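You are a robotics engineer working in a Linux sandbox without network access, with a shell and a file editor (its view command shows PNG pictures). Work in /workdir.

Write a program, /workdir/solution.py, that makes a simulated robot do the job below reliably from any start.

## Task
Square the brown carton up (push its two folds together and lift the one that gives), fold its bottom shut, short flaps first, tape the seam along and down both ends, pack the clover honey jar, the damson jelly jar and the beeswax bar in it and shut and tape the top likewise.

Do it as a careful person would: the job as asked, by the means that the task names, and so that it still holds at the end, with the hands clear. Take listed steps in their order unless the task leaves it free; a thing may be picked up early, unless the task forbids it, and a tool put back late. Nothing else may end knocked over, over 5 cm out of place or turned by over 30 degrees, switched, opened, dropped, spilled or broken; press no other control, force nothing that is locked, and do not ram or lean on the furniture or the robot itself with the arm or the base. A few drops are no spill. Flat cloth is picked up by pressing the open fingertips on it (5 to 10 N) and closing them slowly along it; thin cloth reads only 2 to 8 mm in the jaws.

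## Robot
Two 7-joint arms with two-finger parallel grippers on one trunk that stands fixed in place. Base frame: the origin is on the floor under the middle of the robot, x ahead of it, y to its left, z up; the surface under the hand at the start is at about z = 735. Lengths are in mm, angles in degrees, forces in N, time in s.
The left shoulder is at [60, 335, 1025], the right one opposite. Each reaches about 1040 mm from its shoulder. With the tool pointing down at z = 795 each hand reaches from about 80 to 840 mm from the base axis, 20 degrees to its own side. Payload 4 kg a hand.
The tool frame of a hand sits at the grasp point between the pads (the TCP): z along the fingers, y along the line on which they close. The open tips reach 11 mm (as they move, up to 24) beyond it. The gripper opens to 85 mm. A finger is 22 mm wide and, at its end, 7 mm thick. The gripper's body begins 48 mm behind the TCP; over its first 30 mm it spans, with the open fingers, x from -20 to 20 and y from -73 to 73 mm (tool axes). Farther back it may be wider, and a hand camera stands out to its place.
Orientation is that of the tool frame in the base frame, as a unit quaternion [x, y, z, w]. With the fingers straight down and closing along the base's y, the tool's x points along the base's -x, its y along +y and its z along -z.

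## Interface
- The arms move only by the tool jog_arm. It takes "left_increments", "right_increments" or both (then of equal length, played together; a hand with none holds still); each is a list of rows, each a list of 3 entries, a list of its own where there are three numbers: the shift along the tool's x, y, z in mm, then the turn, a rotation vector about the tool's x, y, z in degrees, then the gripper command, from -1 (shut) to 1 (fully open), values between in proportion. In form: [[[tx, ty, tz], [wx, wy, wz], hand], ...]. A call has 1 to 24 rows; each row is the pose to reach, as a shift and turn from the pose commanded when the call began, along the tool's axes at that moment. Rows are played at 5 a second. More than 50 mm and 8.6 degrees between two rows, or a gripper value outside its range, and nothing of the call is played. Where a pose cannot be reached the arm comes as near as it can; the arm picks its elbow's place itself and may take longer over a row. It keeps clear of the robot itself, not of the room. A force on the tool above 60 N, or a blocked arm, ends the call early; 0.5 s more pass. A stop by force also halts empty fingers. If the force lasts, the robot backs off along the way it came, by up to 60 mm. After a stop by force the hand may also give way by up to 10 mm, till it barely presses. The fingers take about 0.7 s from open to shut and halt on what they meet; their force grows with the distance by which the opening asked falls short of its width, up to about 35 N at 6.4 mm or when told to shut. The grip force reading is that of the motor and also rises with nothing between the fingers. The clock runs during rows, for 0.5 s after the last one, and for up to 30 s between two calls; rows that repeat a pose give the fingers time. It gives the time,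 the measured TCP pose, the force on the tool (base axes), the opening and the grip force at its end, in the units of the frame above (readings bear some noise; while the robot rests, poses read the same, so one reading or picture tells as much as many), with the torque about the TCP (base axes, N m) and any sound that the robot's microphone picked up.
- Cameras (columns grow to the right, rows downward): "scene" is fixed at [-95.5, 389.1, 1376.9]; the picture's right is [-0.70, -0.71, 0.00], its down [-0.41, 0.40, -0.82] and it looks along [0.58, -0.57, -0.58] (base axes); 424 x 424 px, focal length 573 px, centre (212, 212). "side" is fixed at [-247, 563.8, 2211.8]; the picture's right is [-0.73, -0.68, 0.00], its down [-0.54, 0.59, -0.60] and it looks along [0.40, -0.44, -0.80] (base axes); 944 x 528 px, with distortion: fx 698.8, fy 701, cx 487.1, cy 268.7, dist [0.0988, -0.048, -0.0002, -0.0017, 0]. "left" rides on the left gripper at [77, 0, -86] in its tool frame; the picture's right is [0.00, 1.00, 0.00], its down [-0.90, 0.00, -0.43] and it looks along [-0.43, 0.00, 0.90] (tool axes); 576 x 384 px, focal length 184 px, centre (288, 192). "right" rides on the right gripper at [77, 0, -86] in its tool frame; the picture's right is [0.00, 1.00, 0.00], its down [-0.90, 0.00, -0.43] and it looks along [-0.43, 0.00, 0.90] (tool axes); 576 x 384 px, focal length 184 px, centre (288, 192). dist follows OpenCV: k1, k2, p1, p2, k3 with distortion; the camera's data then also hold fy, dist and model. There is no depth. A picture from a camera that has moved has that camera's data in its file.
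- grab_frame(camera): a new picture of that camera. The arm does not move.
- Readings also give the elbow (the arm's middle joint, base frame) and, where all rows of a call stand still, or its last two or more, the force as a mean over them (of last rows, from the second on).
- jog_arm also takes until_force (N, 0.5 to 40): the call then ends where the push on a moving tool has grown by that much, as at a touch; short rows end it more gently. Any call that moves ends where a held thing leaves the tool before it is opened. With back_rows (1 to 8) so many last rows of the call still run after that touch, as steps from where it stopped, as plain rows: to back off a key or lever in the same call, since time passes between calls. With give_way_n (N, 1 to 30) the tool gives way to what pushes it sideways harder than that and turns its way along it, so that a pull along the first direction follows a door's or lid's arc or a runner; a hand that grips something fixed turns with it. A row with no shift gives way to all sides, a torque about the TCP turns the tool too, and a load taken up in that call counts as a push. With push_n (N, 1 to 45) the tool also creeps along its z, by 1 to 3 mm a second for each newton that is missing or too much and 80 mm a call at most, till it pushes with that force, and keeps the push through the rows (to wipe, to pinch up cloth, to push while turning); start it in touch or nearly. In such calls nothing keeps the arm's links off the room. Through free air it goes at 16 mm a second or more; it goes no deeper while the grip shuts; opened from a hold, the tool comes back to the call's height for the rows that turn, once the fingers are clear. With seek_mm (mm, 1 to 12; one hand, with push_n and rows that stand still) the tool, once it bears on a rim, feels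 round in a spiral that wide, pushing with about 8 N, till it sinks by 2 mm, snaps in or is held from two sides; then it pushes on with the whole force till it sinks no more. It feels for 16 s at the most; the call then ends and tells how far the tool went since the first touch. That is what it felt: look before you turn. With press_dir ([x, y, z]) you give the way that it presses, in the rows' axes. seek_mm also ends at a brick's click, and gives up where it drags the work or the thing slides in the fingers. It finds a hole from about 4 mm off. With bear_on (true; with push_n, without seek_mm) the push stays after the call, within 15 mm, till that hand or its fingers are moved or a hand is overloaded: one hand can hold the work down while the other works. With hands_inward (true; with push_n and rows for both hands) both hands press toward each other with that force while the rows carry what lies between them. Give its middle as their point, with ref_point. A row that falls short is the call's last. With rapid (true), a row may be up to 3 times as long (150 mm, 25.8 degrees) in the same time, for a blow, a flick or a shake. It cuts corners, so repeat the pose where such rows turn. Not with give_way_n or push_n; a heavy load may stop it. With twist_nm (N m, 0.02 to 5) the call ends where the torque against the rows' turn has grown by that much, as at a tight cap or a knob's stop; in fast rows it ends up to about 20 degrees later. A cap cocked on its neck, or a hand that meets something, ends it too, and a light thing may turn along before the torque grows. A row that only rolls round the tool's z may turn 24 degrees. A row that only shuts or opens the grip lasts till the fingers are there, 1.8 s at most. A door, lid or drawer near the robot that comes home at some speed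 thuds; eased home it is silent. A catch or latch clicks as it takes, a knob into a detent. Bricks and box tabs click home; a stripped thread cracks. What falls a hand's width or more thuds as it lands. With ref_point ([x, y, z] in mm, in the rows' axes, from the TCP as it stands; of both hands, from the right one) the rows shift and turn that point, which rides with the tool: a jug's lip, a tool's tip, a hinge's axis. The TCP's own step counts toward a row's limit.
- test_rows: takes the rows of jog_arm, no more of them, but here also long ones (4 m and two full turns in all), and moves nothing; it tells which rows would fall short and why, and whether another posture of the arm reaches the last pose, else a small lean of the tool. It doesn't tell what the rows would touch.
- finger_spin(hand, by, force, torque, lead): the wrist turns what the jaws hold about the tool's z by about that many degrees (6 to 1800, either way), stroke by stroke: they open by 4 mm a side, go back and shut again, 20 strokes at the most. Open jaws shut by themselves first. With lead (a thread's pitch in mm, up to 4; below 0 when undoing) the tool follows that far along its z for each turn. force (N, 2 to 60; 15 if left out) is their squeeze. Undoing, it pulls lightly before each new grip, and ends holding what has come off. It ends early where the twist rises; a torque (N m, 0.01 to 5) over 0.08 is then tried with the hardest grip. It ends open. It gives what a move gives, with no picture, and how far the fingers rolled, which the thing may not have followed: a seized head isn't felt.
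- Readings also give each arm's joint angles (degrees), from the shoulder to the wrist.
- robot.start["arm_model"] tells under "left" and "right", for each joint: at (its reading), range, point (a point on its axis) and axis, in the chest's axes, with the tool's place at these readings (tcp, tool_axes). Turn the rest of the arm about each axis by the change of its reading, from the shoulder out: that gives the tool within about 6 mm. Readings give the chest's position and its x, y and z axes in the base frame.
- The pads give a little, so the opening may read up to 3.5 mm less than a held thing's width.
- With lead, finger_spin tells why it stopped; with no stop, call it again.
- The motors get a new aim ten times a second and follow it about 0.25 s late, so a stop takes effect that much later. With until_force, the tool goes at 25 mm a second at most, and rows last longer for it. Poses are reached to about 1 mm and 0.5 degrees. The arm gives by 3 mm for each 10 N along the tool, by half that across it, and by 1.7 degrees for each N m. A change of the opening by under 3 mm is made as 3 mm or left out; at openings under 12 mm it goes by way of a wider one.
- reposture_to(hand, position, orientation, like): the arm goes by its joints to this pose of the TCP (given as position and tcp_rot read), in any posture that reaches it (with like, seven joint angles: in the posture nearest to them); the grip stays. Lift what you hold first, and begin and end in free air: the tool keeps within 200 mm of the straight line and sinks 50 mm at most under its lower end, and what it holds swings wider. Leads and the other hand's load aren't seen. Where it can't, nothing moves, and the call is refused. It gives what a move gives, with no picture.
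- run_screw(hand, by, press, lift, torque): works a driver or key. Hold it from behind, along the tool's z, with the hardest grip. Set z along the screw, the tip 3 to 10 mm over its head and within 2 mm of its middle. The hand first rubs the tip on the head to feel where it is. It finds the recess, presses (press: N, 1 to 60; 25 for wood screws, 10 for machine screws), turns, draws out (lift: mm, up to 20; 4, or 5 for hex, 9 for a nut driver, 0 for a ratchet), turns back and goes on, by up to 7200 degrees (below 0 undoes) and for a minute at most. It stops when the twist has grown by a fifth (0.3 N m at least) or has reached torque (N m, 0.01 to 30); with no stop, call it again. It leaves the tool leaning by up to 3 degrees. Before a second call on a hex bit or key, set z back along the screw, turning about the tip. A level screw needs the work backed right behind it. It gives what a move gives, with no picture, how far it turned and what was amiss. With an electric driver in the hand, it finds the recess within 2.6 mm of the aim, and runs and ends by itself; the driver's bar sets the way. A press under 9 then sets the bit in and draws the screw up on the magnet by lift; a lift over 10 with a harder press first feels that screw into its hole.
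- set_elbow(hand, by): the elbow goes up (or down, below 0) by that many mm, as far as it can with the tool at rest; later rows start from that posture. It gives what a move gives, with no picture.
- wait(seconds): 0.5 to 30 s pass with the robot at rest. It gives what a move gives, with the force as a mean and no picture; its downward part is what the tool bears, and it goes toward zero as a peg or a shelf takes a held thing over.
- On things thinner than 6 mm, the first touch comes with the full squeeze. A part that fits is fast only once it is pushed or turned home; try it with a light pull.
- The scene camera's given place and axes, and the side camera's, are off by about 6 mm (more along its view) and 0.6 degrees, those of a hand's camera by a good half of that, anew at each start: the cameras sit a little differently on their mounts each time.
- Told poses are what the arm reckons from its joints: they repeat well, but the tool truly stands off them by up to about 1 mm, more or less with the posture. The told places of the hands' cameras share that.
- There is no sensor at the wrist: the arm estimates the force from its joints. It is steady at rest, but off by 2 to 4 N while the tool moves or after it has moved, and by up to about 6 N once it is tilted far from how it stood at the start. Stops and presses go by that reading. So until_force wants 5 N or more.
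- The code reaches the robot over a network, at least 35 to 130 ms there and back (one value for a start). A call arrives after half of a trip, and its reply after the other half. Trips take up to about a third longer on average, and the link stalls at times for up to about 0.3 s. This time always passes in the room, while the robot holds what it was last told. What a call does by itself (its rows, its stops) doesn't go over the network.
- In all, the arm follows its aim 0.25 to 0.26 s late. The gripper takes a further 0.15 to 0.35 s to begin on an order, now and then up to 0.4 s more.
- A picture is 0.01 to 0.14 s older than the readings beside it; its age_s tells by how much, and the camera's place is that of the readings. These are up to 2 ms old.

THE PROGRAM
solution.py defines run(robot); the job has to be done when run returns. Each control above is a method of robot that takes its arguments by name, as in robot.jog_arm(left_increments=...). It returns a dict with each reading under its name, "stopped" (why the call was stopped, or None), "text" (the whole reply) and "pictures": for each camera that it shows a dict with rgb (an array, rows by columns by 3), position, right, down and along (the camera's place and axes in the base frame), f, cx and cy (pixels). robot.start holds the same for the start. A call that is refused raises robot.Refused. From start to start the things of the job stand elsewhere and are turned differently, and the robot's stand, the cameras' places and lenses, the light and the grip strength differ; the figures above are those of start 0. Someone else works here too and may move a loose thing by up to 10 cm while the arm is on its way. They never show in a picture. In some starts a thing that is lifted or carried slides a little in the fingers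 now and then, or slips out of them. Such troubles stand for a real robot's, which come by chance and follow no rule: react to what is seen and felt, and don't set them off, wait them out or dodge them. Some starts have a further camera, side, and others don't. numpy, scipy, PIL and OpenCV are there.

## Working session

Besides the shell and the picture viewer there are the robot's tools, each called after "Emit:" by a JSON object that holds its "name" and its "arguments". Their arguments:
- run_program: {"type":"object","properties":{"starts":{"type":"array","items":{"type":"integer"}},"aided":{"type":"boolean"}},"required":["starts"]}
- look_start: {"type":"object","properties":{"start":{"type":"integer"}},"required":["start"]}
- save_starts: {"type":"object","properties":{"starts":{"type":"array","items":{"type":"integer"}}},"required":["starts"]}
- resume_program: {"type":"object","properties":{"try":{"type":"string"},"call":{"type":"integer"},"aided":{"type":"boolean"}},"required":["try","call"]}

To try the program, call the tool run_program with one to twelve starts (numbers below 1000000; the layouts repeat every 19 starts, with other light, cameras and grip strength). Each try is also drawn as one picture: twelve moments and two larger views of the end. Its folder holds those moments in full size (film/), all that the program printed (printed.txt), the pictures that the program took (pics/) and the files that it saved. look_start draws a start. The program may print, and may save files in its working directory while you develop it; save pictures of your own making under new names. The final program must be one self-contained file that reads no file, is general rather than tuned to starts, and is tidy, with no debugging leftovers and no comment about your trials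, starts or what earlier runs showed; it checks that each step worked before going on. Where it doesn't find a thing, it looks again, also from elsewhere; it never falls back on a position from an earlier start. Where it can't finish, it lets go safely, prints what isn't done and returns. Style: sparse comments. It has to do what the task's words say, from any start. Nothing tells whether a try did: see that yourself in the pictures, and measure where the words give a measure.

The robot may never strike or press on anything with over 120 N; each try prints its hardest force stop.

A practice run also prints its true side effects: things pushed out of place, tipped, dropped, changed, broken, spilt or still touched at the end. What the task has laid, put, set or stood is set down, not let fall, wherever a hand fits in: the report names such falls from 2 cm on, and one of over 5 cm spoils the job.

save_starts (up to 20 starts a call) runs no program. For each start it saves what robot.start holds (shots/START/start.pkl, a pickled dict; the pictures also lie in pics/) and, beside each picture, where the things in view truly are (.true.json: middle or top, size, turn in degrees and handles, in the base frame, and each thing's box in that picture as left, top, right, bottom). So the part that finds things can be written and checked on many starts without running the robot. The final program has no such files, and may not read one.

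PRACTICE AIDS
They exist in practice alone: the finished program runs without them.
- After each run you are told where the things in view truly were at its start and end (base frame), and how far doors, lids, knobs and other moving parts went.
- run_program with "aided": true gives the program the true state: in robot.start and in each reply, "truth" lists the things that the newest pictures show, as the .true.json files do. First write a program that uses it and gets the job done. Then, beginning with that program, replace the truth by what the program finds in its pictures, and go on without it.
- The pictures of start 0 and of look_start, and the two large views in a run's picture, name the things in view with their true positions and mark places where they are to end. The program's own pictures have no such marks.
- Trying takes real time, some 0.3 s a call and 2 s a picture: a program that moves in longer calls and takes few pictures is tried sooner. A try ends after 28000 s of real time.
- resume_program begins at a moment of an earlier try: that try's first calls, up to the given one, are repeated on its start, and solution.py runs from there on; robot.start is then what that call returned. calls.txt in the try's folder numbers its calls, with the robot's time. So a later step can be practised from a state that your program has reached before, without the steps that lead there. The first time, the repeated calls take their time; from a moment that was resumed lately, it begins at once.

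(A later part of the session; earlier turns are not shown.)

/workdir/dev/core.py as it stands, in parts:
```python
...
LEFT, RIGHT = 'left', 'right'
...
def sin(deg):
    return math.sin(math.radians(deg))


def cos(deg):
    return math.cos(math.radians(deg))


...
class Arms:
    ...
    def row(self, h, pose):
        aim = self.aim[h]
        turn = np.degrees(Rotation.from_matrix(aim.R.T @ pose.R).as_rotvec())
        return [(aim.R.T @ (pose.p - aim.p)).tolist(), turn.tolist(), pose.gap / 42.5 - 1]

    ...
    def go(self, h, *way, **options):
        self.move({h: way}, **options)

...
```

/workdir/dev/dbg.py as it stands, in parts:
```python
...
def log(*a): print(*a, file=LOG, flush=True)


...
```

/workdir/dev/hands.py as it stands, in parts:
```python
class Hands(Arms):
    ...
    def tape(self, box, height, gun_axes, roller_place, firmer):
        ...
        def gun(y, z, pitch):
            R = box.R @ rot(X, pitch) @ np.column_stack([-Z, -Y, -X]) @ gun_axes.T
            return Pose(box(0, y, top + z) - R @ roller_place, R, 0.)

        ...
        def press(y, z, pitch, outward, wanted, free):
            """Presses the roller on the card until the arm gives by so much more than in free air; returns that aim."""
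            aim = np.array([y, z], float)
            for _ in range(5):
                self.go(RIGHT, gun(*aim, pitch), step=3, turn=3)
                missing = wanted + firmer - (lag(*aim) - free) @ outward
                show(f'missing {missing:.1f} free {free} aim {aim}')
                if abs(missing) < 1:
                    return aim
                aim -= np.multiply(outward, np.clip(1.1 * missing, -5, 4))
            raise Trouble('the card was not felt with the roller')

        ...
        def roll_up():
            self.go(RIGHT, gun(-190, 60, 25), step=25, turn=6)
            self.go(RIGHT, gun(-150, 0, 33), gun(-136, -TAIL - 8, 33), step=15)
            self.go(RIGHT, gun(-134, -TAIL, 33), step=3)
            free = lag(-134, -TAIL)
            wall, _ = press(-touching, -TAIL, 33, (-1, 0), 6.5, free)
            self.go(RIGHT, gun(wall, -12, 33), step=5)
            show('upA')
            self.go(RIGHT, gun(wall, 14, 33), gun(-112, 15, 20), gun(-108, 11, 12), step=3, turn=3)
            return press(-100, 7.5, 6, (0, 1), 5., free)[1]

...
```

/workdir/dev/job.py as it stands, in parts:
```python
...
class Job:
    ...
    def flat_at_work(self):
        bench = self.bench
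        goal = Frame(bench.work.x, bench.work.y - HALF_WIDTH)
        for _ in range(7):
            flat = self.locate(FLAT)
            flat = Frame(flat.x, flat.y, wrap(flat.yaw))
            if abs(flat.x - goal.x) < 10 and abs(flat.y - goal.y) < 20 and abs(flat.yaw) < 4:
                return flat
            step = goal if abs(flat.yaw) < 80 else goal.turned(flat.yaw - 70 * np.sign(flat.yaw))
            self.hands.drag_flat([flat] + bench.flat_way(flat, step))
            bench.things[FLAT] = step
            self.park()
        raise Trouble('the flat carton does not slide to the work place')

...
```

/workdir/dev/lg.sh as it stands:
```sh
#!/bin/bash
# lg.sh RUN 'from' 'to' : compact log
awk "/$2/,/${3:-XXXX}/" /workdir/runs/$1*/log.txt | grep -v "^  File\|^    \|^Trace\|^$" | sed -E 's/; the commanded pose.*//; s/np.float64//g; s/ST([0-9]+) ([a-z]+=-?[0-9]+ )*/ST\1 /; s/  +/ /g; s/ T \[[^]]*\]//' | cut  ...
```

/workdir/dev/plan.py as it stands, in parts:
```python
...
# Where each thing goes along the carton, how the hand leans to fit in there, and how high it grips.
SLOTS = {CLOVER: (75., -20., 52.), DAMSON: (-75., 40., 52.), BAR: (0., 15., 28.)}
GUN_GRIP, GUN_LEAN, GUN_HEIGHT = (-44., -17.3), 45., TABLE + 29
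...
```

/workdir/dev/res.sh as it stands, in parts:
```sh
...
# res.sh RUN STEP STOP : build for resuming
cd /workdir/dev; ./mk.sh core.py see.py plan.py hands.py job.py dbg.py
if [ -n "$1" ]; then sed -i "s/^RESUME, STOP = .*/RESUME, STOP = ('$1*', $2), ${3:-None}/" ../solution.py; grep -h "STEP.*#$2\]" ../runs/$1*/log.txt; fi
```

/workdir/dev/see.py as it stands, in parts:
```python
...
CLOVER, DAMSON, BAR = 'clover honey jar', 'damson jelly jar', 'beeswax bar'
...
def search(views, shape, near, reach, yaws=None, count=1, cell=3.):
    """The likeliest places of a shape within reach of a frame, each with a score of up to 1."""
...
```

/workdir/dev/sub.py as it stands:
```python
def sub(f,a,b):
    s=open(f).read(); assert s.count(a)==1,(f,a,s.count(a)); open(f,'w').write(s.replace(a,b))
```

```bash
cd /workdir/dev; ./lg.sh 057_start16 'STEP pack the beeswax' 'TAPE' 170 | sed -E 's/\| brown \[[^|]*//; s/\| (clover|damson)[^|]*//g' | grep -v "find" | awk '/parked/{getline;getline;next}1' | head -90
```

```text
[STEP pack the beeswax bar #9] t=685.2 n=334
 ST51 | box [ 443.5 -206. 787. ] 22.9 | beeswax [540, 235, 747] -23 0
 ST52 | box [ 443.5 -206. 787. ] 22.9 | beeswax [540, 235, 747] -23 0
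 ST53 | beeswax [540, 235, 747] -23 0 | red [459, -620, 764] 25 0
 ST54 | box [ 443.5 -206. 787. ] 22.9 | beeswax [540, 235, 747] -23 0 | red [
[again beeswax bar 1.0 1.00 1.00] t=700.2 n=347
 l [540.7 234.7 862.9] lag [ 0.2 0.1 -0.1] F [0.7 0. 0.1] 84.8 3 29 -8 109 1 28 14
[gripped] t=708.8 n=350
 l [540.3 234.2 763. ] lag [-0.2 -0.4 0. ] F [-4.2 0. 1.5] 42.0 4 41 -6 113 2 12 13
[trouble] t=712.6 n=352 thud
 l [539.9 235. 987.9] lag [0. 0. 0.] F [-1.3 1. -1. ] 36.4 2 18 -9 98 -1 49 14
 r [ 470. -469.6 1065.2] lag [0. 0. 0.] F [ 0. -0.5 0.3] 85.2 -54 25 -55 82 21 84 90
 ST55 | box [ 443.5 -206. 787. ] 22.9 | beeswax [539, 236, 747] -24 0 | red [
<run_path>.Trouble: stopped in row 9 (left hand): the held thing left the tool
 ST56 | box [ 443.5 -206. 787. ] 22.9 | beeswax [539, 236, 747] -24 0 | red [
 ST57 | box [ 443.5 -206. 787. ] 22.9 | beeswax [539, 236, 747] -24 0
 ST58 | beeswax [539, 236, 747] -24 0 | red [459, -620, 764] 25 0
 ST59 | box [ 443.5 -206. 787. ] 22.9 | beeswax [539, 236, 747] -24 0 | red [
[again beeswax bar 0.8 1.00 1.00] t=735.0 n=371
 l [539.3 235.2 863.3] lag [-0.5 -0. 0.3] F [-2.3 0.6 0.3] 85.2 3 29 -8 109 0 28 14
[gripped] t=744.3 n=374
 l [539.7 234.8 762.6] lag [-0.1 -0.4 -0.4] F [-1.1 -0.5 -0.4] 42.0 4 41 -6 113 1 11 14
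 ST60 | box [ 443.5 -206. 787. ] 22.9 | beeswax [443, -204, 971] -67 0
[set] t=761.2 n=381
 l [ 443.2 -203.9 777.2] lag [0. 0. 0.] F [-0.8 -0.6 1.1] 42.0 41 56 -22 76 24 38 -3
 ST61 | box [ 444.5 -207. 787. ] 22.9 | beeswax [443, -205, 764] -66 19
[STEP fold the top #10] t=777.1 n=391
 ST62 | box [ 444.5 -207. 787. ] 22.9 | beeswax [443, -205, 764] -66 19
[short] t=791.2 n=398
 l [ 413.8 -220.6 823.1] lag [ 0.4 -1.3 6.1] F [-1.9 -0.7 9. ] 85.6 46 62 -31 51 28 73 86
 r [ 510.7 -261. 948.5] lag [ 0.2 -0.5 -0.2] F [ 0.2 0.6 -1.2] 0.0 -33 46 -39 80 -10 79 26
[far] t=797.1 n=400
 l [ 413.8 -220.6 822.7] lag [ 0.4 -1.3 5.7] F [-1.5 -1.3 8.7] 85.6 46 62 -31 51 28 73 86
 r [ 493.9 -252.7 859. ] lag [2.6 0.7 7.1] F [ 2.4 1.3 15.5] 0.0 -35 56 -38 87 -9 68 33
[long] t=806.9 n=403
 l [ 418.6 -216.3 859.4] lag [-1.2 -2. 7.5] F [-6.2 1.2 10. ] 0.0 53 41 2 108 44 -18 57
 r [ 493.9 -252.7 859.4] lag [2.6 0.7 7.5] F [ 2.6 1.3 16.7] 0.0 -35 56 -38 86 -9 68 32
 ST63 | box [ 444.5 -207. 787. ] 22.9 | beeswax [443, -205, 763] -66 17
[STEP tape the top #11] t=834.1 n=410
 ST64 | box [ 444.5 -207. 787. ] 22.9 | beeswax [443, -205, 763] -66 17 | red
 ST65 | box [ 444.5 -207. 787. ] 22.9 | beeswax [443, -205, 763] -66 17
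 ST66 | box [ 444.5 -207. 787. ] 22.9 | beeswax [443, -205, 763] -66 17 | red
 ST67 | box [ 444.5 -207. 787. ] 22.9 | beeswax [443, -205, 763] -66 17 | red
[again tape gun 2.4 0.90 0.76] t=850.8 n=422
 r [ 428.5 -652.1 863.9] lag [ 0.8 0.8 -0.1] F [ 1.8 0.2 -0.3] 85.2 -86 45 -29 104 -39 42 122
[gripped] t=861.0 n=425
 r [ 427.4 -653. 763.9] lag [-0.3 -0.1 -0.1] F [ 2.3 -0.5 0.9] 22.0 -88 59 -30 105 -40 31 132
[straddle] t=872.0 n=430
 l [ 410.8 -124.7 860.2] lag [ 1.4 -1.8 8. ] F [-3.3 1.3 11.9] 62.4 29 37 -22 118 12 -10 12
[missing 0.8 free [0.4 0.5] aim [-119.5 -56. ] roller [ 1.1 -124.8 -57.4]] t=885.0 n=435 rip
 r [ 543.3 -437.5 921.5] lag [ 1.2 -2.6 0.9] F [ 2.7 -3.1 -6.2] 22.4 -81 94 -108 105 64 60 169
[upA roller [ -0.2 -124.2 -14.7]] t=887.4 n=436
 r [ 542.3 -437.2 964.3] lag [ 0.2 -2.3 -0.3] F [ 2.7 -3.2 -6.5] 22.4 -80 89 -111 103 60 62 168
[missing 2.4 free [0.4 0.5] aim [-100. 7.5] roller [ -0.4 -98. 10.6]] t=898.1 n=439 snap rip
 r [ 504.1 -346.7 1030.6] lag [-0.5 0.1 2.6] F [ 1.7 -2.1 2.1] 22.0 -79 64 -115 122 73 53 144
[missing 0.1 free [0.4 0.5] aim [-100. 4.9] roller [ -0.2 -97.2 10.3]] t=898.8 n=440
 r [ 504.2 -346.5 1030.1] lag [-0.4 0.3 4.7] F [ 1.2 -2. 6. ] 22.0 -79 64 -115 122 73 53 144
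[half roller [ 0.5 -25.2 10. ]] t=902.8 n=441 rip rip rip
 r [ 460.3 -241.9 1037.6] lag [0.2 0.2 5.1] F [ 2.7 -2.6 7.6] 22.0 -69 41 -117 133 84 50 114
[mid roller [ 0.5 38.1 9.9]] t=914.2 n=445 rip rip
 r [ 426.9 -163.4 1037.9] lag [-0.1 0.8 4.9] F [ 2.8 -1.7 11.3] 22.0 -54 22 -113 134 82 50 98
[elbow roller [-0.2 38.5 10.1]] t=916.4 n=446
 r [ 425.7 -163.9 1038.1] lag [-1.3 0.3 5.1] F [ 2.6 -1.8 8.4] 22.0 -30 46 -119 134 87 87 92
[endtop roller [ 0.1 101.8 10. ]] t=919.8 n=447 rip rip
 r [ 390.9 -80.9 1035. ] lag [-0.4 -0.6 4.6] F [ 3. -2.7 6.2] 22.0 -0 34 -96 127 82 88 83
[missing 2.3 free [1. 0.5] aim [119.5 -7. ] roller [ -0.6 124.2 -7.9]] t=928.3 n=450
 r [347.7 21.6 974.5] lag [-1.3 2.3 0.9] F [ 2. 3.6 -3. ] 22.0 60 43 -41 109 77 98 88
[missing 1.1 free [1. 0.5] aim [117. -7.] roller [ -0.8 122.9 -8.4]] t=929.1 n=451 rip
 r [347.9 19. 975. ] lag [-2.1 2. 1.4] F [ 1.4 4.5 -4.6] 22.0 60 42 -42 109 77 98 87
[missing -0.0 free [1. 0.5] aim [115.7 -7. ] roller [ 0.1 122.8 -8.9]] t=929.9 n=452
 r [348.8 19. 974.7] lag [-1.7 3.2 1.1] F [ 1.5 5.8 -5.3] 22.4 59 42 -42 109 77 98 87
[wallB roller [ -0.4 122.9 -57.7]] t=932.4 n=453 rip snap rip
 r [348.3 18.9 925.9] lag [-2.2 3.1 1.3] F [ 0.7 4.6 -3.3] 22.4 61 48 -39 111 79 96 81
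[cut-40 roller [ -0.3 123.4 -57.7]] t=934.6 n=454 snap
 r [360.3 -10.7 948. ] lag [-2.7 3. 0.4] F [ 1.3 3.8 -6.3] 22.4 52 38 -44 120 80 86 76
[up roller [ 0.6 170.4 40.5]] t=941.2 n=457
 r [ 359.7 -5.3 1062.6] lag [0.1 0.4 0.5] F [ 2.9 -0.3 -5.1] 22.0 35 17 -54 114 69 75 93
[elbow roller [ 1.3 170.7 40.4]] t=943.2 n=458
 r [ 359.9 -5.2 1062.6] lag [0.3 0.5 0.5] F [ 2.6 -0.7 -4.7] 22.0 22 37 -88 113 80 101 85
[back roller [ 0.2 -190.5 80.6]] t=947.8 n=459
 r [ 544.6 -441.6 1097. ] lag [-0.1 -0.5 0.7] F [-0.1 1.1 -3.1] 22.0 -63 85 -144 100 81 96 156
[set] t=959.9 n=462
 r [ 427.9 -653. 764. ] lag [ 0.2 -0.1 1. ] F [ 1.5 1.8 -2.5] 22.0 -107 108 -101 104 81 66 34
 ST68 | box [ 445.5 -208. 787. ] 22.9 | beeswax [443, -205, 760] -65 14
 ST69 | box [ 445.5 -208. 787. ] 22.9 | beeswax [443, -205, 760] -65 14
 ST70 | beeswax [443, -205, 760] -65 14 | red [459, -619, 764] 25 0
[TAPE [(1.0), (0.1111111111111111), (1.0)]] t=992.6 n=481
```

```bash
cd /workdir/dev; cat > x9.py <<'EOF'
# tape pass statistics
import glob,re,sys,numpy as np
V=lambda s:np.array([float(v) for v in s.split()])
for r in sorted(sum([glob.glob(f'/workdir/runs/{p}*') for p in sys.argv[1:]],[])):
    L=open(r+'/log.txt').read().split('\n'); row=None
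    for i,l in enumerate(L):
        if l.startswith('[straddle'): row=[r[14:].replace('_start','/')]; snd=''
        if row is None: continue
        m=re.match(r'\[(.*)\] t=\S+ n=\S+(.*)',l)
        if m: snd+=''.join(w[0] for w in m[2].split())
        m=re.match(r'\[missing (\S+) free \[(.*?)\] aim \[(.*?)\]',l)
        if m: free,aim=V(m[2]),V(m[3])
        m=re.match(r'\[(upA|half|endtop|wallB|cut-\d+|back) roller \[(.*?)\]',l)
        if m:
            p=V(m[2]); g=(p[1:]-aim-free); gap=re.search(r'\] (\S+) -?\d+ -?\d+ -?\d+ -?\d+ -?\d+ -?\d+ -?\d+$',L[i+1])[1]
            row.append({'upA':f'A {-g[0]:.1f} y{p[1]:.1f}','half':f'T {g[1]:.1f}','endtop':f'{g[1]:.1f}','wallB':f'B {g[0]:.1f} y{p[1]:.1f}'}.get(m[1],m[1])+f' {snd}'+(f' g{gap}' if gap not in('22.0','22.4') else '')+' |'); snd=''
        if l.startswith(('[TAPE','[trouble')): print(*row,re.findall(r'\((\d\.\d\d?)',l) if 'TAPE' in l else 'trouble'); row=None
EOF
python x9.py 054 055 057 | sed "s/\['1.0', '1.0', '1.0'\]/ok/"
```

```text
054/0 A 5.9 y-122.6 rr g22.1 | T 5.6 rrrr g22.1 | 5.3 rrrr g22.1 | B 6.4 y125.8 rr g22.1 | cut-40 s g22.1 | back  g22.3 | ok
054/0 A 6.5 y-124.3 rsrr g22.1 | T 5.5 rrrr g22.1 | 5.4 rrrr g22.1 | B 7.0 y127.0 rrsr g22.1 | cut-40 s g22.1 | back  g22.8 | ok
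054/12 A 5.2 y-121.8 rr g21.8 | T 4.8 rrrr g21.8 | 4.4 rrrr g21.8 | B 4.9 y120.5 rr g22.6 | cut-40 s g22.6 | back  g23.0 | ok
054/12 A 5.6 y-122.7 rsrr g22.2 | T 4.6 rrrr g21.8 | 4.6 rrrr g21.8 | B 5.1 y125.2 rrsr g21.8 | cut-40 s g22.2 | back  g23.0 | ok
054/2 A 4.7 y-124.7 rr | T 3.9 rrrr | 3.9 rrrr | B 5.1 y122.3 rr | cut-40 s | back  | ok
054/2 A 6.7 y-125.3 rsrr | T 4.3 rrrr | 4.6 rrrr | B 5.5 y124.7 rrsr | cut-40 s | back  | ok
055/1 A 5.9 y-125.7 rr | T 4.0 rrrr | 3.8 rrrr | B 4.6 y122.0 rr | cut-40 s | back  | ok
055/1 A 7.1 y-127.0 rsrr | T 4.7 rrrr | 4.4 rrrr | B 5.8 y124.4 rrsr | cut-40 s | back  g22.8 | ok
055/10 A 6.2 y-123.4 rr g22.1 | T 4.9 rrrr g22.1 | 3.7 rrrr g22.1 | B 5.4 y122.5 rr g22.1 | cut-40 s g22.1 | back  g22.3 | ok
055/10 A 6.7 y-124.6 rsrr g22.1 | T 4.9 rrrr g22.1 | 3.6 rrrr g22.1 | B 6.1 y125.7 rrsr g22.1 | cut-40 s g22.1 | back  g22.3 | ok
055/11 A 5.6 y-124.7 rr g22.1 | T 4.8 rrrr g22.1 | 4.5 rrrr g22.1 | B 4.9 y124.2 rr g22.1 | cut-40 s g22.1 | back  | ok
055/11 A 6.2 y-125.5 rsrr g22.1 | T 4.2 rrrr g22.1 | 4.3 rrrr g22.1 | B 5.5 y125.2 rrsr g22.1 | cut-40 s g22.1 | back  | ok
055/13 A 5.8 y-124.1 rr | T 4.3 rrrr | 4.0 rrrr | B 5.3 y123.8 rr | cut-40 s | back  g22.3 | ok
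055/13 A 5.9 y-125.0 rsrr g22.3 | T 3.7 rrrr g22.3 | 3.6 rrrr g22.3 | B 5.8 y125.8 rrsr g22.3 | cut-40 s | back  g22.3 | ok
055/17 A 5.6 y-123.9 rr | T 4.6 rrrr | 4.0 rrrr | B 5.3 y120.8 rr | cut-40 s | back  | ok
055/18 A 6.7 y-124.4 rr | T 3.9 rrrr | 3.7 rrrr | B 4.9 y123.6 rr | cut-40 s | back  | trouble
055/3 A 4.8 y-124.8 rr g22.1 | T 5.0 rrrr g22.1 | 4.6 rrrr g22.1 | B 4.3 y121.4 rr g22.1 | cut-40 s g22.1 | back  | ok
055/4 A 4.8 y-125.2 rr g21.8 | T 4.3 rrrr g21.8 | 4.2 rrrr g21.8 | B 4.9 y123.2 rr g21.8 | cut-40 s g21.8 | back  g22.6 | ok
055/4 A 6.4 y-126.4 rsrr g21.8 | T 5.0 rrrr g21.8 | 4.7 rrrr g21.8 | B 6.1 y124.1 rrsr g21.8 | cut-40 s g21.8 | back  g22.6 | ok
055/5 A 5.2 y-122.0 rr g21.9 | T 5.0 rrrr g21.9 | 4.5 rrrr g21.9 | B 4.8 y122.7 rr g22.5 | cut-40 s g22.5 | back  g22.8 | ok
055/5 A 5.8 y-123.8 rsrr g22.5 | T 5.2 rrrr g21.9 | 4.8 rrrr g22.5 | B 6.4 y126.0 rrsr g22.5 | cut-40 s g22.5 | back  g23.1 | ok
055/7 A 6.1 y-125.0 rr g21.8 | T 4.6 rrrr g21.8 | 3.9 rrrr g21.8 | B 5.1 y123.2 rr g21.8 | cut-40 s g21.8 | back  g22.9 | ok
055/7 A 5.7 y-125.0 rsrr g21.8 | T 5.1 rrrr g21.8 | 4.6 rrrr g21.8 | B 5.5 y124.8 rrsr g21.8 | cut-40 s g21.8 | back  g22.9 | ok
055/8 A 5.8 y-122.4 rr g22.1 | T 4.8 rrrr g22.1 | 4.7 rrrr g22.1 | B 4.4 y124.2 rr g22.1 | cut-40 s | back  g23.1 | ok
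055/8 A 5.7 y-122.5 rsrr g22.1 | T 4.8 rrrr g22.1 | 4.6 rrrr g22.1 | B 5.0 y125.4 rrsr g22.1 | cut-40 s g22.1 | back  g22.8 | ok
057/16 A 5.1 y-123.2 rr | T 5.2 rrrr | 4.6 rrrr | B 4.8 y118.7 rr g22.8 | cut-40 s g22.8 | back  | ok
057/16 A 5.1 y-124.2 r | T 4.6 srrrr | 4.6 rrrr | B 6.2 y122.9 rrsr | cut-40 s | back  | ['1.0', '0.11', '1.0']
057/16 A 6.1 y-123.5 rsrr | T 6.2 rrrr | 5.6 rrrr | B 6.5 y121.9 rrsr | cut-40 s | back  | ok
057/17 A 5.9 y-124.2 rr | T 4.5 rrrr | 3.9 rrrr | B 5.3 y121.0 rr | cut-40 s | back  | ok
057/17 A 6.4 y-124.6 rsrr | T 4.1 rrrr | 3.5 rrrr | B 5.1 y121.6 rrsr | cut-40 s | back  | ok
057/18 A 6.3 y-123.9 rr | T 4.8 rrrr | 4.7 rrrr | B 4.8 y124.6 rr | cut-40 s | back  | ok
057/18 A 7.5 y-124.6 rsrr | T 5.9 rrrr | 5.9 rrrr | B 6.8 y125.5 rrsr | cut-40 s | back  | ok
057/20 A 6.3 y-123.3 rr | T 4.6 rrrr | 4.0 rrrr | B 5.2 y123.6 rr | cut-40 s | back  | ok
057/21 A 6.3 y-123.4 rr g22.5 | T 4.2 rrrr g22.5 | 4.0 rrrr g22.5 | B 5.6 y125.1 rr g22.5 | cut-40 s | back  | ok
057/21 A 6.3 y-124.0 rsrr | T 4.3 rrrr | 4.1 rrrr | B 5.8 y126.5 rrsr | cut-40 s | back  | ok
057/24 A 5.0 y-123.2 rr | T 5.0 rrrr | 5.0 rrrr | B 5.5 y124.0 rr | cut-40 s | back  | ok
057/24 A 5.1 y-125.6 rsrr | T 4.1 rrrr | 4.2 rrrr | B 6.1 y124.7 rrsr | cut-40 s | back  | ok
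057/26 A 5.4 y-124.1 rr g21.8 | T 5.1 rrrr g21.8 | 4.3 rrrrr g21.8 | B 6.4 y126.8 rr g22.6 | cut-40 s g22.6 | back  g21.8 | trouble
057/26 A 5.1 y-125.2 rsrr g21.8 | T 6.0 rrrr g21.8 | 5.2 rrrrr g21.8 | B 6.0 y125.9 rrsr g22.6 | cut-40 s g22.6 | back  g21.8 | ok
057/3 A 6.2 y-124.4 rr | T 3.7 rrrr | 3.3 rrrr | B 5.4 y123.8 rr | cut-40 s | back  | ok
057/3 A 5.7 y-125.7 rsrr g22.1 | T 4.0 rrrr g22.1 | 4.0 rrrr g22.1 | B 6.0 y125.9 rrsr g22.1 | cut-40 s g22.1 | back  g22.1 | ok
```

```bash
cd /workdir/dev; cat > x10.py <<'EOF'
# where the goods end in the carton's frame
import glob,re,sys,numpy as np
np.set_printoptions(precision=1, suppress=True)
V=lambda s:np.array([float(v) for v in s.replace(',',' ').split()]); A=[]
for r in sorted(sum([glob.glob(f'/workdir/runs/{p}*') for p in sys.argv[1:]],[])):
    t=open(r+'/log.txt').read()
    if 'STEP fold the top' not in t: continue
    l=[l for l in t.split('STEP fold the top')[0].split('\n') if l.startswith('   ST')][-1]
    D={k:(V(c),float(y),z) for k,c,y,z in re.findall(r'\| (\w+) \[(.*?)\] (-?[\d.]+) ?(\S*)',l)}
    c,a=D['box'][0],np.radians(D['box'][1]); R=np.array([[np.cos(a),np.sin(a)],[-np.sin(a),np.cos(a)]])
    A.append(np.concatenate([R@(D[k][0]-c)[:2] for k in ('clover','damson','beeswax')])); print(r[14:],A[-1],D['beeswax'][0][2],D['beeswax'][2])
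print(np.mean(A,0),np.std(A,0))
EOF
python x10.py 054 055 057; ./lg.sh 057_start26 'STEP tape the bottom' 'TAPE' 170 | sed -E 's/\| brown \[[^|]*//; s/\| (clover|damson|beeswax)[^|]*//g' | grep -A12 -B6 "^.trouble" | head -40
```

```text
054_start0 [ -1.5  72.3   0.3 -75.   -0.3  -2. ] 754.0 0
054_start12 [ -1.2  75.4  -1.  -75.6  -1.8  -0.3] 754.0 0
054_start2 [ -0.5  73.9  -2.1 -75.   -1.8   0.8] 754.0 0
055_start1 [ -1.2  78.3  -0.3 -74.4  -1.1  -0.1] 754.0 0
055_start10 [  0.8  73.3   1.2 -76.3   1.2  -1.1] 754.0 0
055_start11 [ -0.9  74.7  -0.8 -76.2  -2.2  -0.1] 754.0 0
055_start13 [ -2.2  74.7  -2.2 -77.1  -1.5  -1. ] 754.0 0
055_start4 [ -0.9  74.3  -0.8 -75.8  -0.9   0.4] 754.0 0
055_start5 [ -1.3  73.4  -0.8 -75.8  -1.2  -2.8] 754.0 0
055_start7 [ -1.   73.4  -1.5 -76.6  -1.5  -1. ] 754.0 0
055_start8 [  0.1  72.4   2.4 -76.7   0.5  -0.2] 754.0 0
057_start16 [  1.1  73.3  -0.2 -73.7  -0.6   2.4] 764.0 19
057_start17 [ -0.3  74.7   0.3 -74.7   0.4   0.9] 754.0 0
057_start18 [ -1.1  74.1  -1.1 -76.4  -2.   -0.8] 754.0 0
057_start21 [ -0.3  73.9   0.  -77.   -1.1  -0.1] 754.0 0
057_start24 [  0.2  73.4  -0.1 -75.6  -0.5   1.3] 754.0 0
057_start26 [ -1.   73.6   0.5 -74.5  -0.2   0.7] 754.0 0
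057_start3 [  0.3  74.2  -0.7 -75.1   0.7   0.3] 754.0 0
[ -0.6  74.1  -0.4 -75.6  -0.8  -0.1] [0.8 1.3 1.1 0.9 1.  1.2]
[up roller [ 0.8 170.3 40. ]] t=483.7 n=232
 r [ 352.1 -9.5 1135.6] lag [0.5 0.1 0.1] F [ 1.2 -2.1 -7.3] 22.6 29 7 -56 106 59 73 111
[elbow roller [ 0.9 170.2 40.1]] t=486.3 n=233
 r [ 352.3 -9.6 1135.7] lag [0.7 0. 0.2] F [ 1.8 -1. -5.3] 22.6 17 38 -103 106 80 112 95
[back roller [ -0.2 -190.4 80. ]] t=490.8 n=234
 r [ 554.3 -437.7 1169.5] lag [ 0.2 -0.9 -0.2] F [ 1.9 -1.7 -4.9] 21.8 -61 76 -145 87 76 98 161
[trouble] t=492.3 n=235 thud
 l [ 534.8 -45.5 1083.4] lag [0. 0. 0.] F [ 0.8 1.6 -1.3] 0.0 -5 49 -59 58 1 76 72
 r [ 533.9 -462.8 1151.3] lag [0. 0. 0.] F [ 3.9 -2.4 -0.4] 0.0 -66 77 -144 92 75 96 137
 ST36 | red [616, -559, 779] 90 2
<run_path>.Trouble: stopped in row 5 (right hand): the held thing left the tool
[parked] t=500.6 n=239
 l [ 469.7 129.7 1064.2] lag [-0.3 -0.3 -0.8] F [ 0.4 0.4 -1.3] 85.1 8 23 -27 77 10 82 55
 r [ 470.3 -469.7 1065.3] lag [0.3 0.3 0.3] F [ 1.5 0.9 -2.1] 84.7 -54 26 -56 81 21 84 89
 ST37 | red [650, -559, 764] 87 0
 find beeswax bar 340.6 217.0 86.0 sk 0.0 fits 1.00 seen 1.00
 find clover honey jar 482.3 174.0 0.1 sk -0.0 fits 0.92 seen 1.00
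 find damson jelly jar 598.6 115.3 -1.4 sk -0.0 fits 1.00 seen 1.00
 ST38 | box [ 414. -141.5 861. ] 14.5 | red [65
```

```bash
cd /workdir/dev; python - <<'EOF'
from sub import sub
sub('hands.py','(-1, 0), 6.5, free)','(-1, 0), 7.3, free)')
sub('hands.py','''            for _ in range(5):
                self.go(RIGHT, gun(*aim, pitch), step=3, turn=3)''','''            for _ in range(7):
                self.go(RIGHT, gun(*aim, pitch), step=3, turn=3)''')
sub('hands.py','if abs(missing) < 1:','if -1 < missing < .7:')
sub('plan.py','CLOVER: (75., -20., 52.), DAMSON: (-75., 40., 52.)','CLOVER: (77.5, -20., 52.), DAMSON: (-76.5, 40., 52.)')
EOF
for r in ../runs/05[457]*; do echo -n "$(basename $r | sed 's/_start/\//'): "; grep -B2 -E "^\[(half|upA|wallB)" $r/log.txt | grep missing | sed -E 's/.*aim \[ *(\S+) +(\S+) *\].*/\1 \2/' | awk '{printf "%s ", (NR%3==2)?$2:$1} NR%3==0{printf "| "}'; echo; done; ./lg.sh 057_start26 'STEP tape the top' 'straddle' | grep -B8 -A3 odd | cut -c1-150
```

```text
054/0: -116.5 7.5 119.5 | -116.6 7.5 119.5 | 
054/12: -116.3 6.3 114.7 | -116.2 5.8 119.5 | 
054/2: -119.5 7.5 116.4 | -117.4 7.5 119.5 | 
055/1: -119.5 7.5 116.6 | -119.5 7.5 117.8 | 
055/10: -116.8 5.9 115.6 | -117.3 5.8 119.5 | 
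055/11: -118.1 7.5 119.5 | -118.3 7.5 119.5 | 
055/13: -117.4 7.5 117.5 | -119.5 7.5 119.5 | 
055/16: 
055/17: -118.3 4.1 114.6 | 
055/18: -118.3 7.5 118. | 
055/3: -119.5 7.5 115.8 | 
055/4: -119.5 7.5 117.4 | -119.5 7.5 117.1 | 
055/5: -116. 7.5 116.9 | -118.1 7.5 119.5 | 
055/7: -118. 7.5 117.9 | -118.1 7.5 118.3 | 
055/8: -116.1 5.1 119.5 | -116.7 5.1 119.5 | 
057/16: -117.8 4.6 112.9 | -119.5 4.9 115.7 | -117.2 4. 114.9 | 
057/17: -117.8 4.9 115.2 | -118.2 3.9 115.7 | 
057/18: -117.3 6.2 119.5 | -116.8 5.4 119.5 | 
057/20: -117.1 5.3 118.1 | 
057/21: -116.2 7.5 119.5 | -116.5 7.5 120.7 | 
057/24: -117.4 7.5 118.1 | -119.5 7.5 118. | 
057/26: -118.2 7.5 119.5 | -119.5 7.5 119.5 | 
057/3: -118.2 7.5 118. | -119.5 7.5 119.5 | 
 find tape gun 443.9 -620.7 4.7 sk 0.0 fits 1.00 seen 1.00
 ST90 | box [ 397.5 -144.5 787. ] 35.9 | brown [459, -99, 787] -54 90 | clover [353, -85, 775] -74 0 | damson [441, -204, 775] 25 0 | beeswax [397, -1
 find carton 396.2 -144.1 35.8 sk 0.5 fits 0.96 seen 1.00 folds [53. 52.]
 ST91 | box [ 397.5 -144.5 787. ] 35.9 | brown [459, -99, 787] -54 90 | clover [353, -85, 775] -74 0 | damson [441, -204, 775] 25 0 | beeswax [397, -1
 find carton 396.4 -145.0 35.7 sk 1.2 fits 1.00 seen 1.00 folds [53.2 52.3]
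[slide] t=1042.2 n=529
 l [320. -37.8 828.3] lag [-2. 3.8 -0.5] F [-4.9 8.3 1.6] 61.0 68 29 17 134 34 -13 -37
 r [ 473.3 -252.5 828.9] lag [ 2.5 -4. 0.1] F [ 6. -8.4 -0.9] 60.3 -38 63 -64 92 29 67 98
[odd] t=1052.7 n=533
 l [ 468.8 129.8 1064.7] lag [-1.2 -0.2 -0.3] F [0.7 0.4 0.7] 85.1 -14 42 -83 77 42 95 28
[parked] t=1058.2 n=536
 l [ 469.4 130.2 1064.5] lag [-0.6 0.2 -0.5] F [0. 0.5 0.8] 85.1 11 22 -22 78 8 82 57
```

```bash
cd /workdir; ls dev; wc -l dev/core.py dev/see.py dev/plan.py dev/hands.py dev/job.py; cat dev/res.sh; cat dev/mk.sh
```

```text
bak048
core.py
core_old.py
crop.py
dbg.py
e1.py
e10.py
e11.py
e12.py
e13.py
e14.py
e15.py
e16.py
e17.py
e18.py
e19.py
e2.py
e2b.py
e3.py
e3b.py
e4.py
e5.py
e6.py
e7.py
e8.py
e9.py
ex.py
hands.py
hook.py
job.py
job_old.py
kin.py
kinlib.py
lg.sh
lib0.py
mk.sh
mont.py
mounts.pkl
plan.py
r1.py
r2.py
r3.py
r4.py
r5.py
r6.py
r7.py
res.sh
s1.py
see.py
sm.sh
sub.py
t1.py
t10.py
t11.py
t12.py
t2.py
t3.py
t4.py
t5.py
t6.py
t7.py
t8.py
t9.py
tl.sh
u0.py
u1.py
u2.py
u3.py
u3b.py
u4.py
u5.py
u6.py
u7.py
u8.py
u9.py
vt.py
w1.py
w2.py
w3.py
w4.py
w5.py
w6.py
w7.py
x1.py
x10.py
x2.py
x3.py
x4.py
x5.py
x6.py
x7.py
x8.py
x9.py
  291 dev/core.py
  313 dev/see.py
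  169 dev/plan.py
  295 dev/hands.py
  434 dev/job.py
 1502 total
#!/bin/bash
# res.sh RUN STEP STOP : build for resuming
cd /workdir/dev; ./mk.sh core.py see.py plan.py hands.py job.py dbg.py
if [ -n "$1" ]; then sed -i "s/^RESUME, STOP = .*/RESUME, STOP = ('$1*', $2), ${3:-None}/" ../solution.py; grep -h "STEP.*#$2\]" ../runs/$1*/log.txt; fi
#!/bin/bash
cd /workdir/dev; cat "$@" > /workdir/solution.py; python -m py_compile /workdir/solution.py
```

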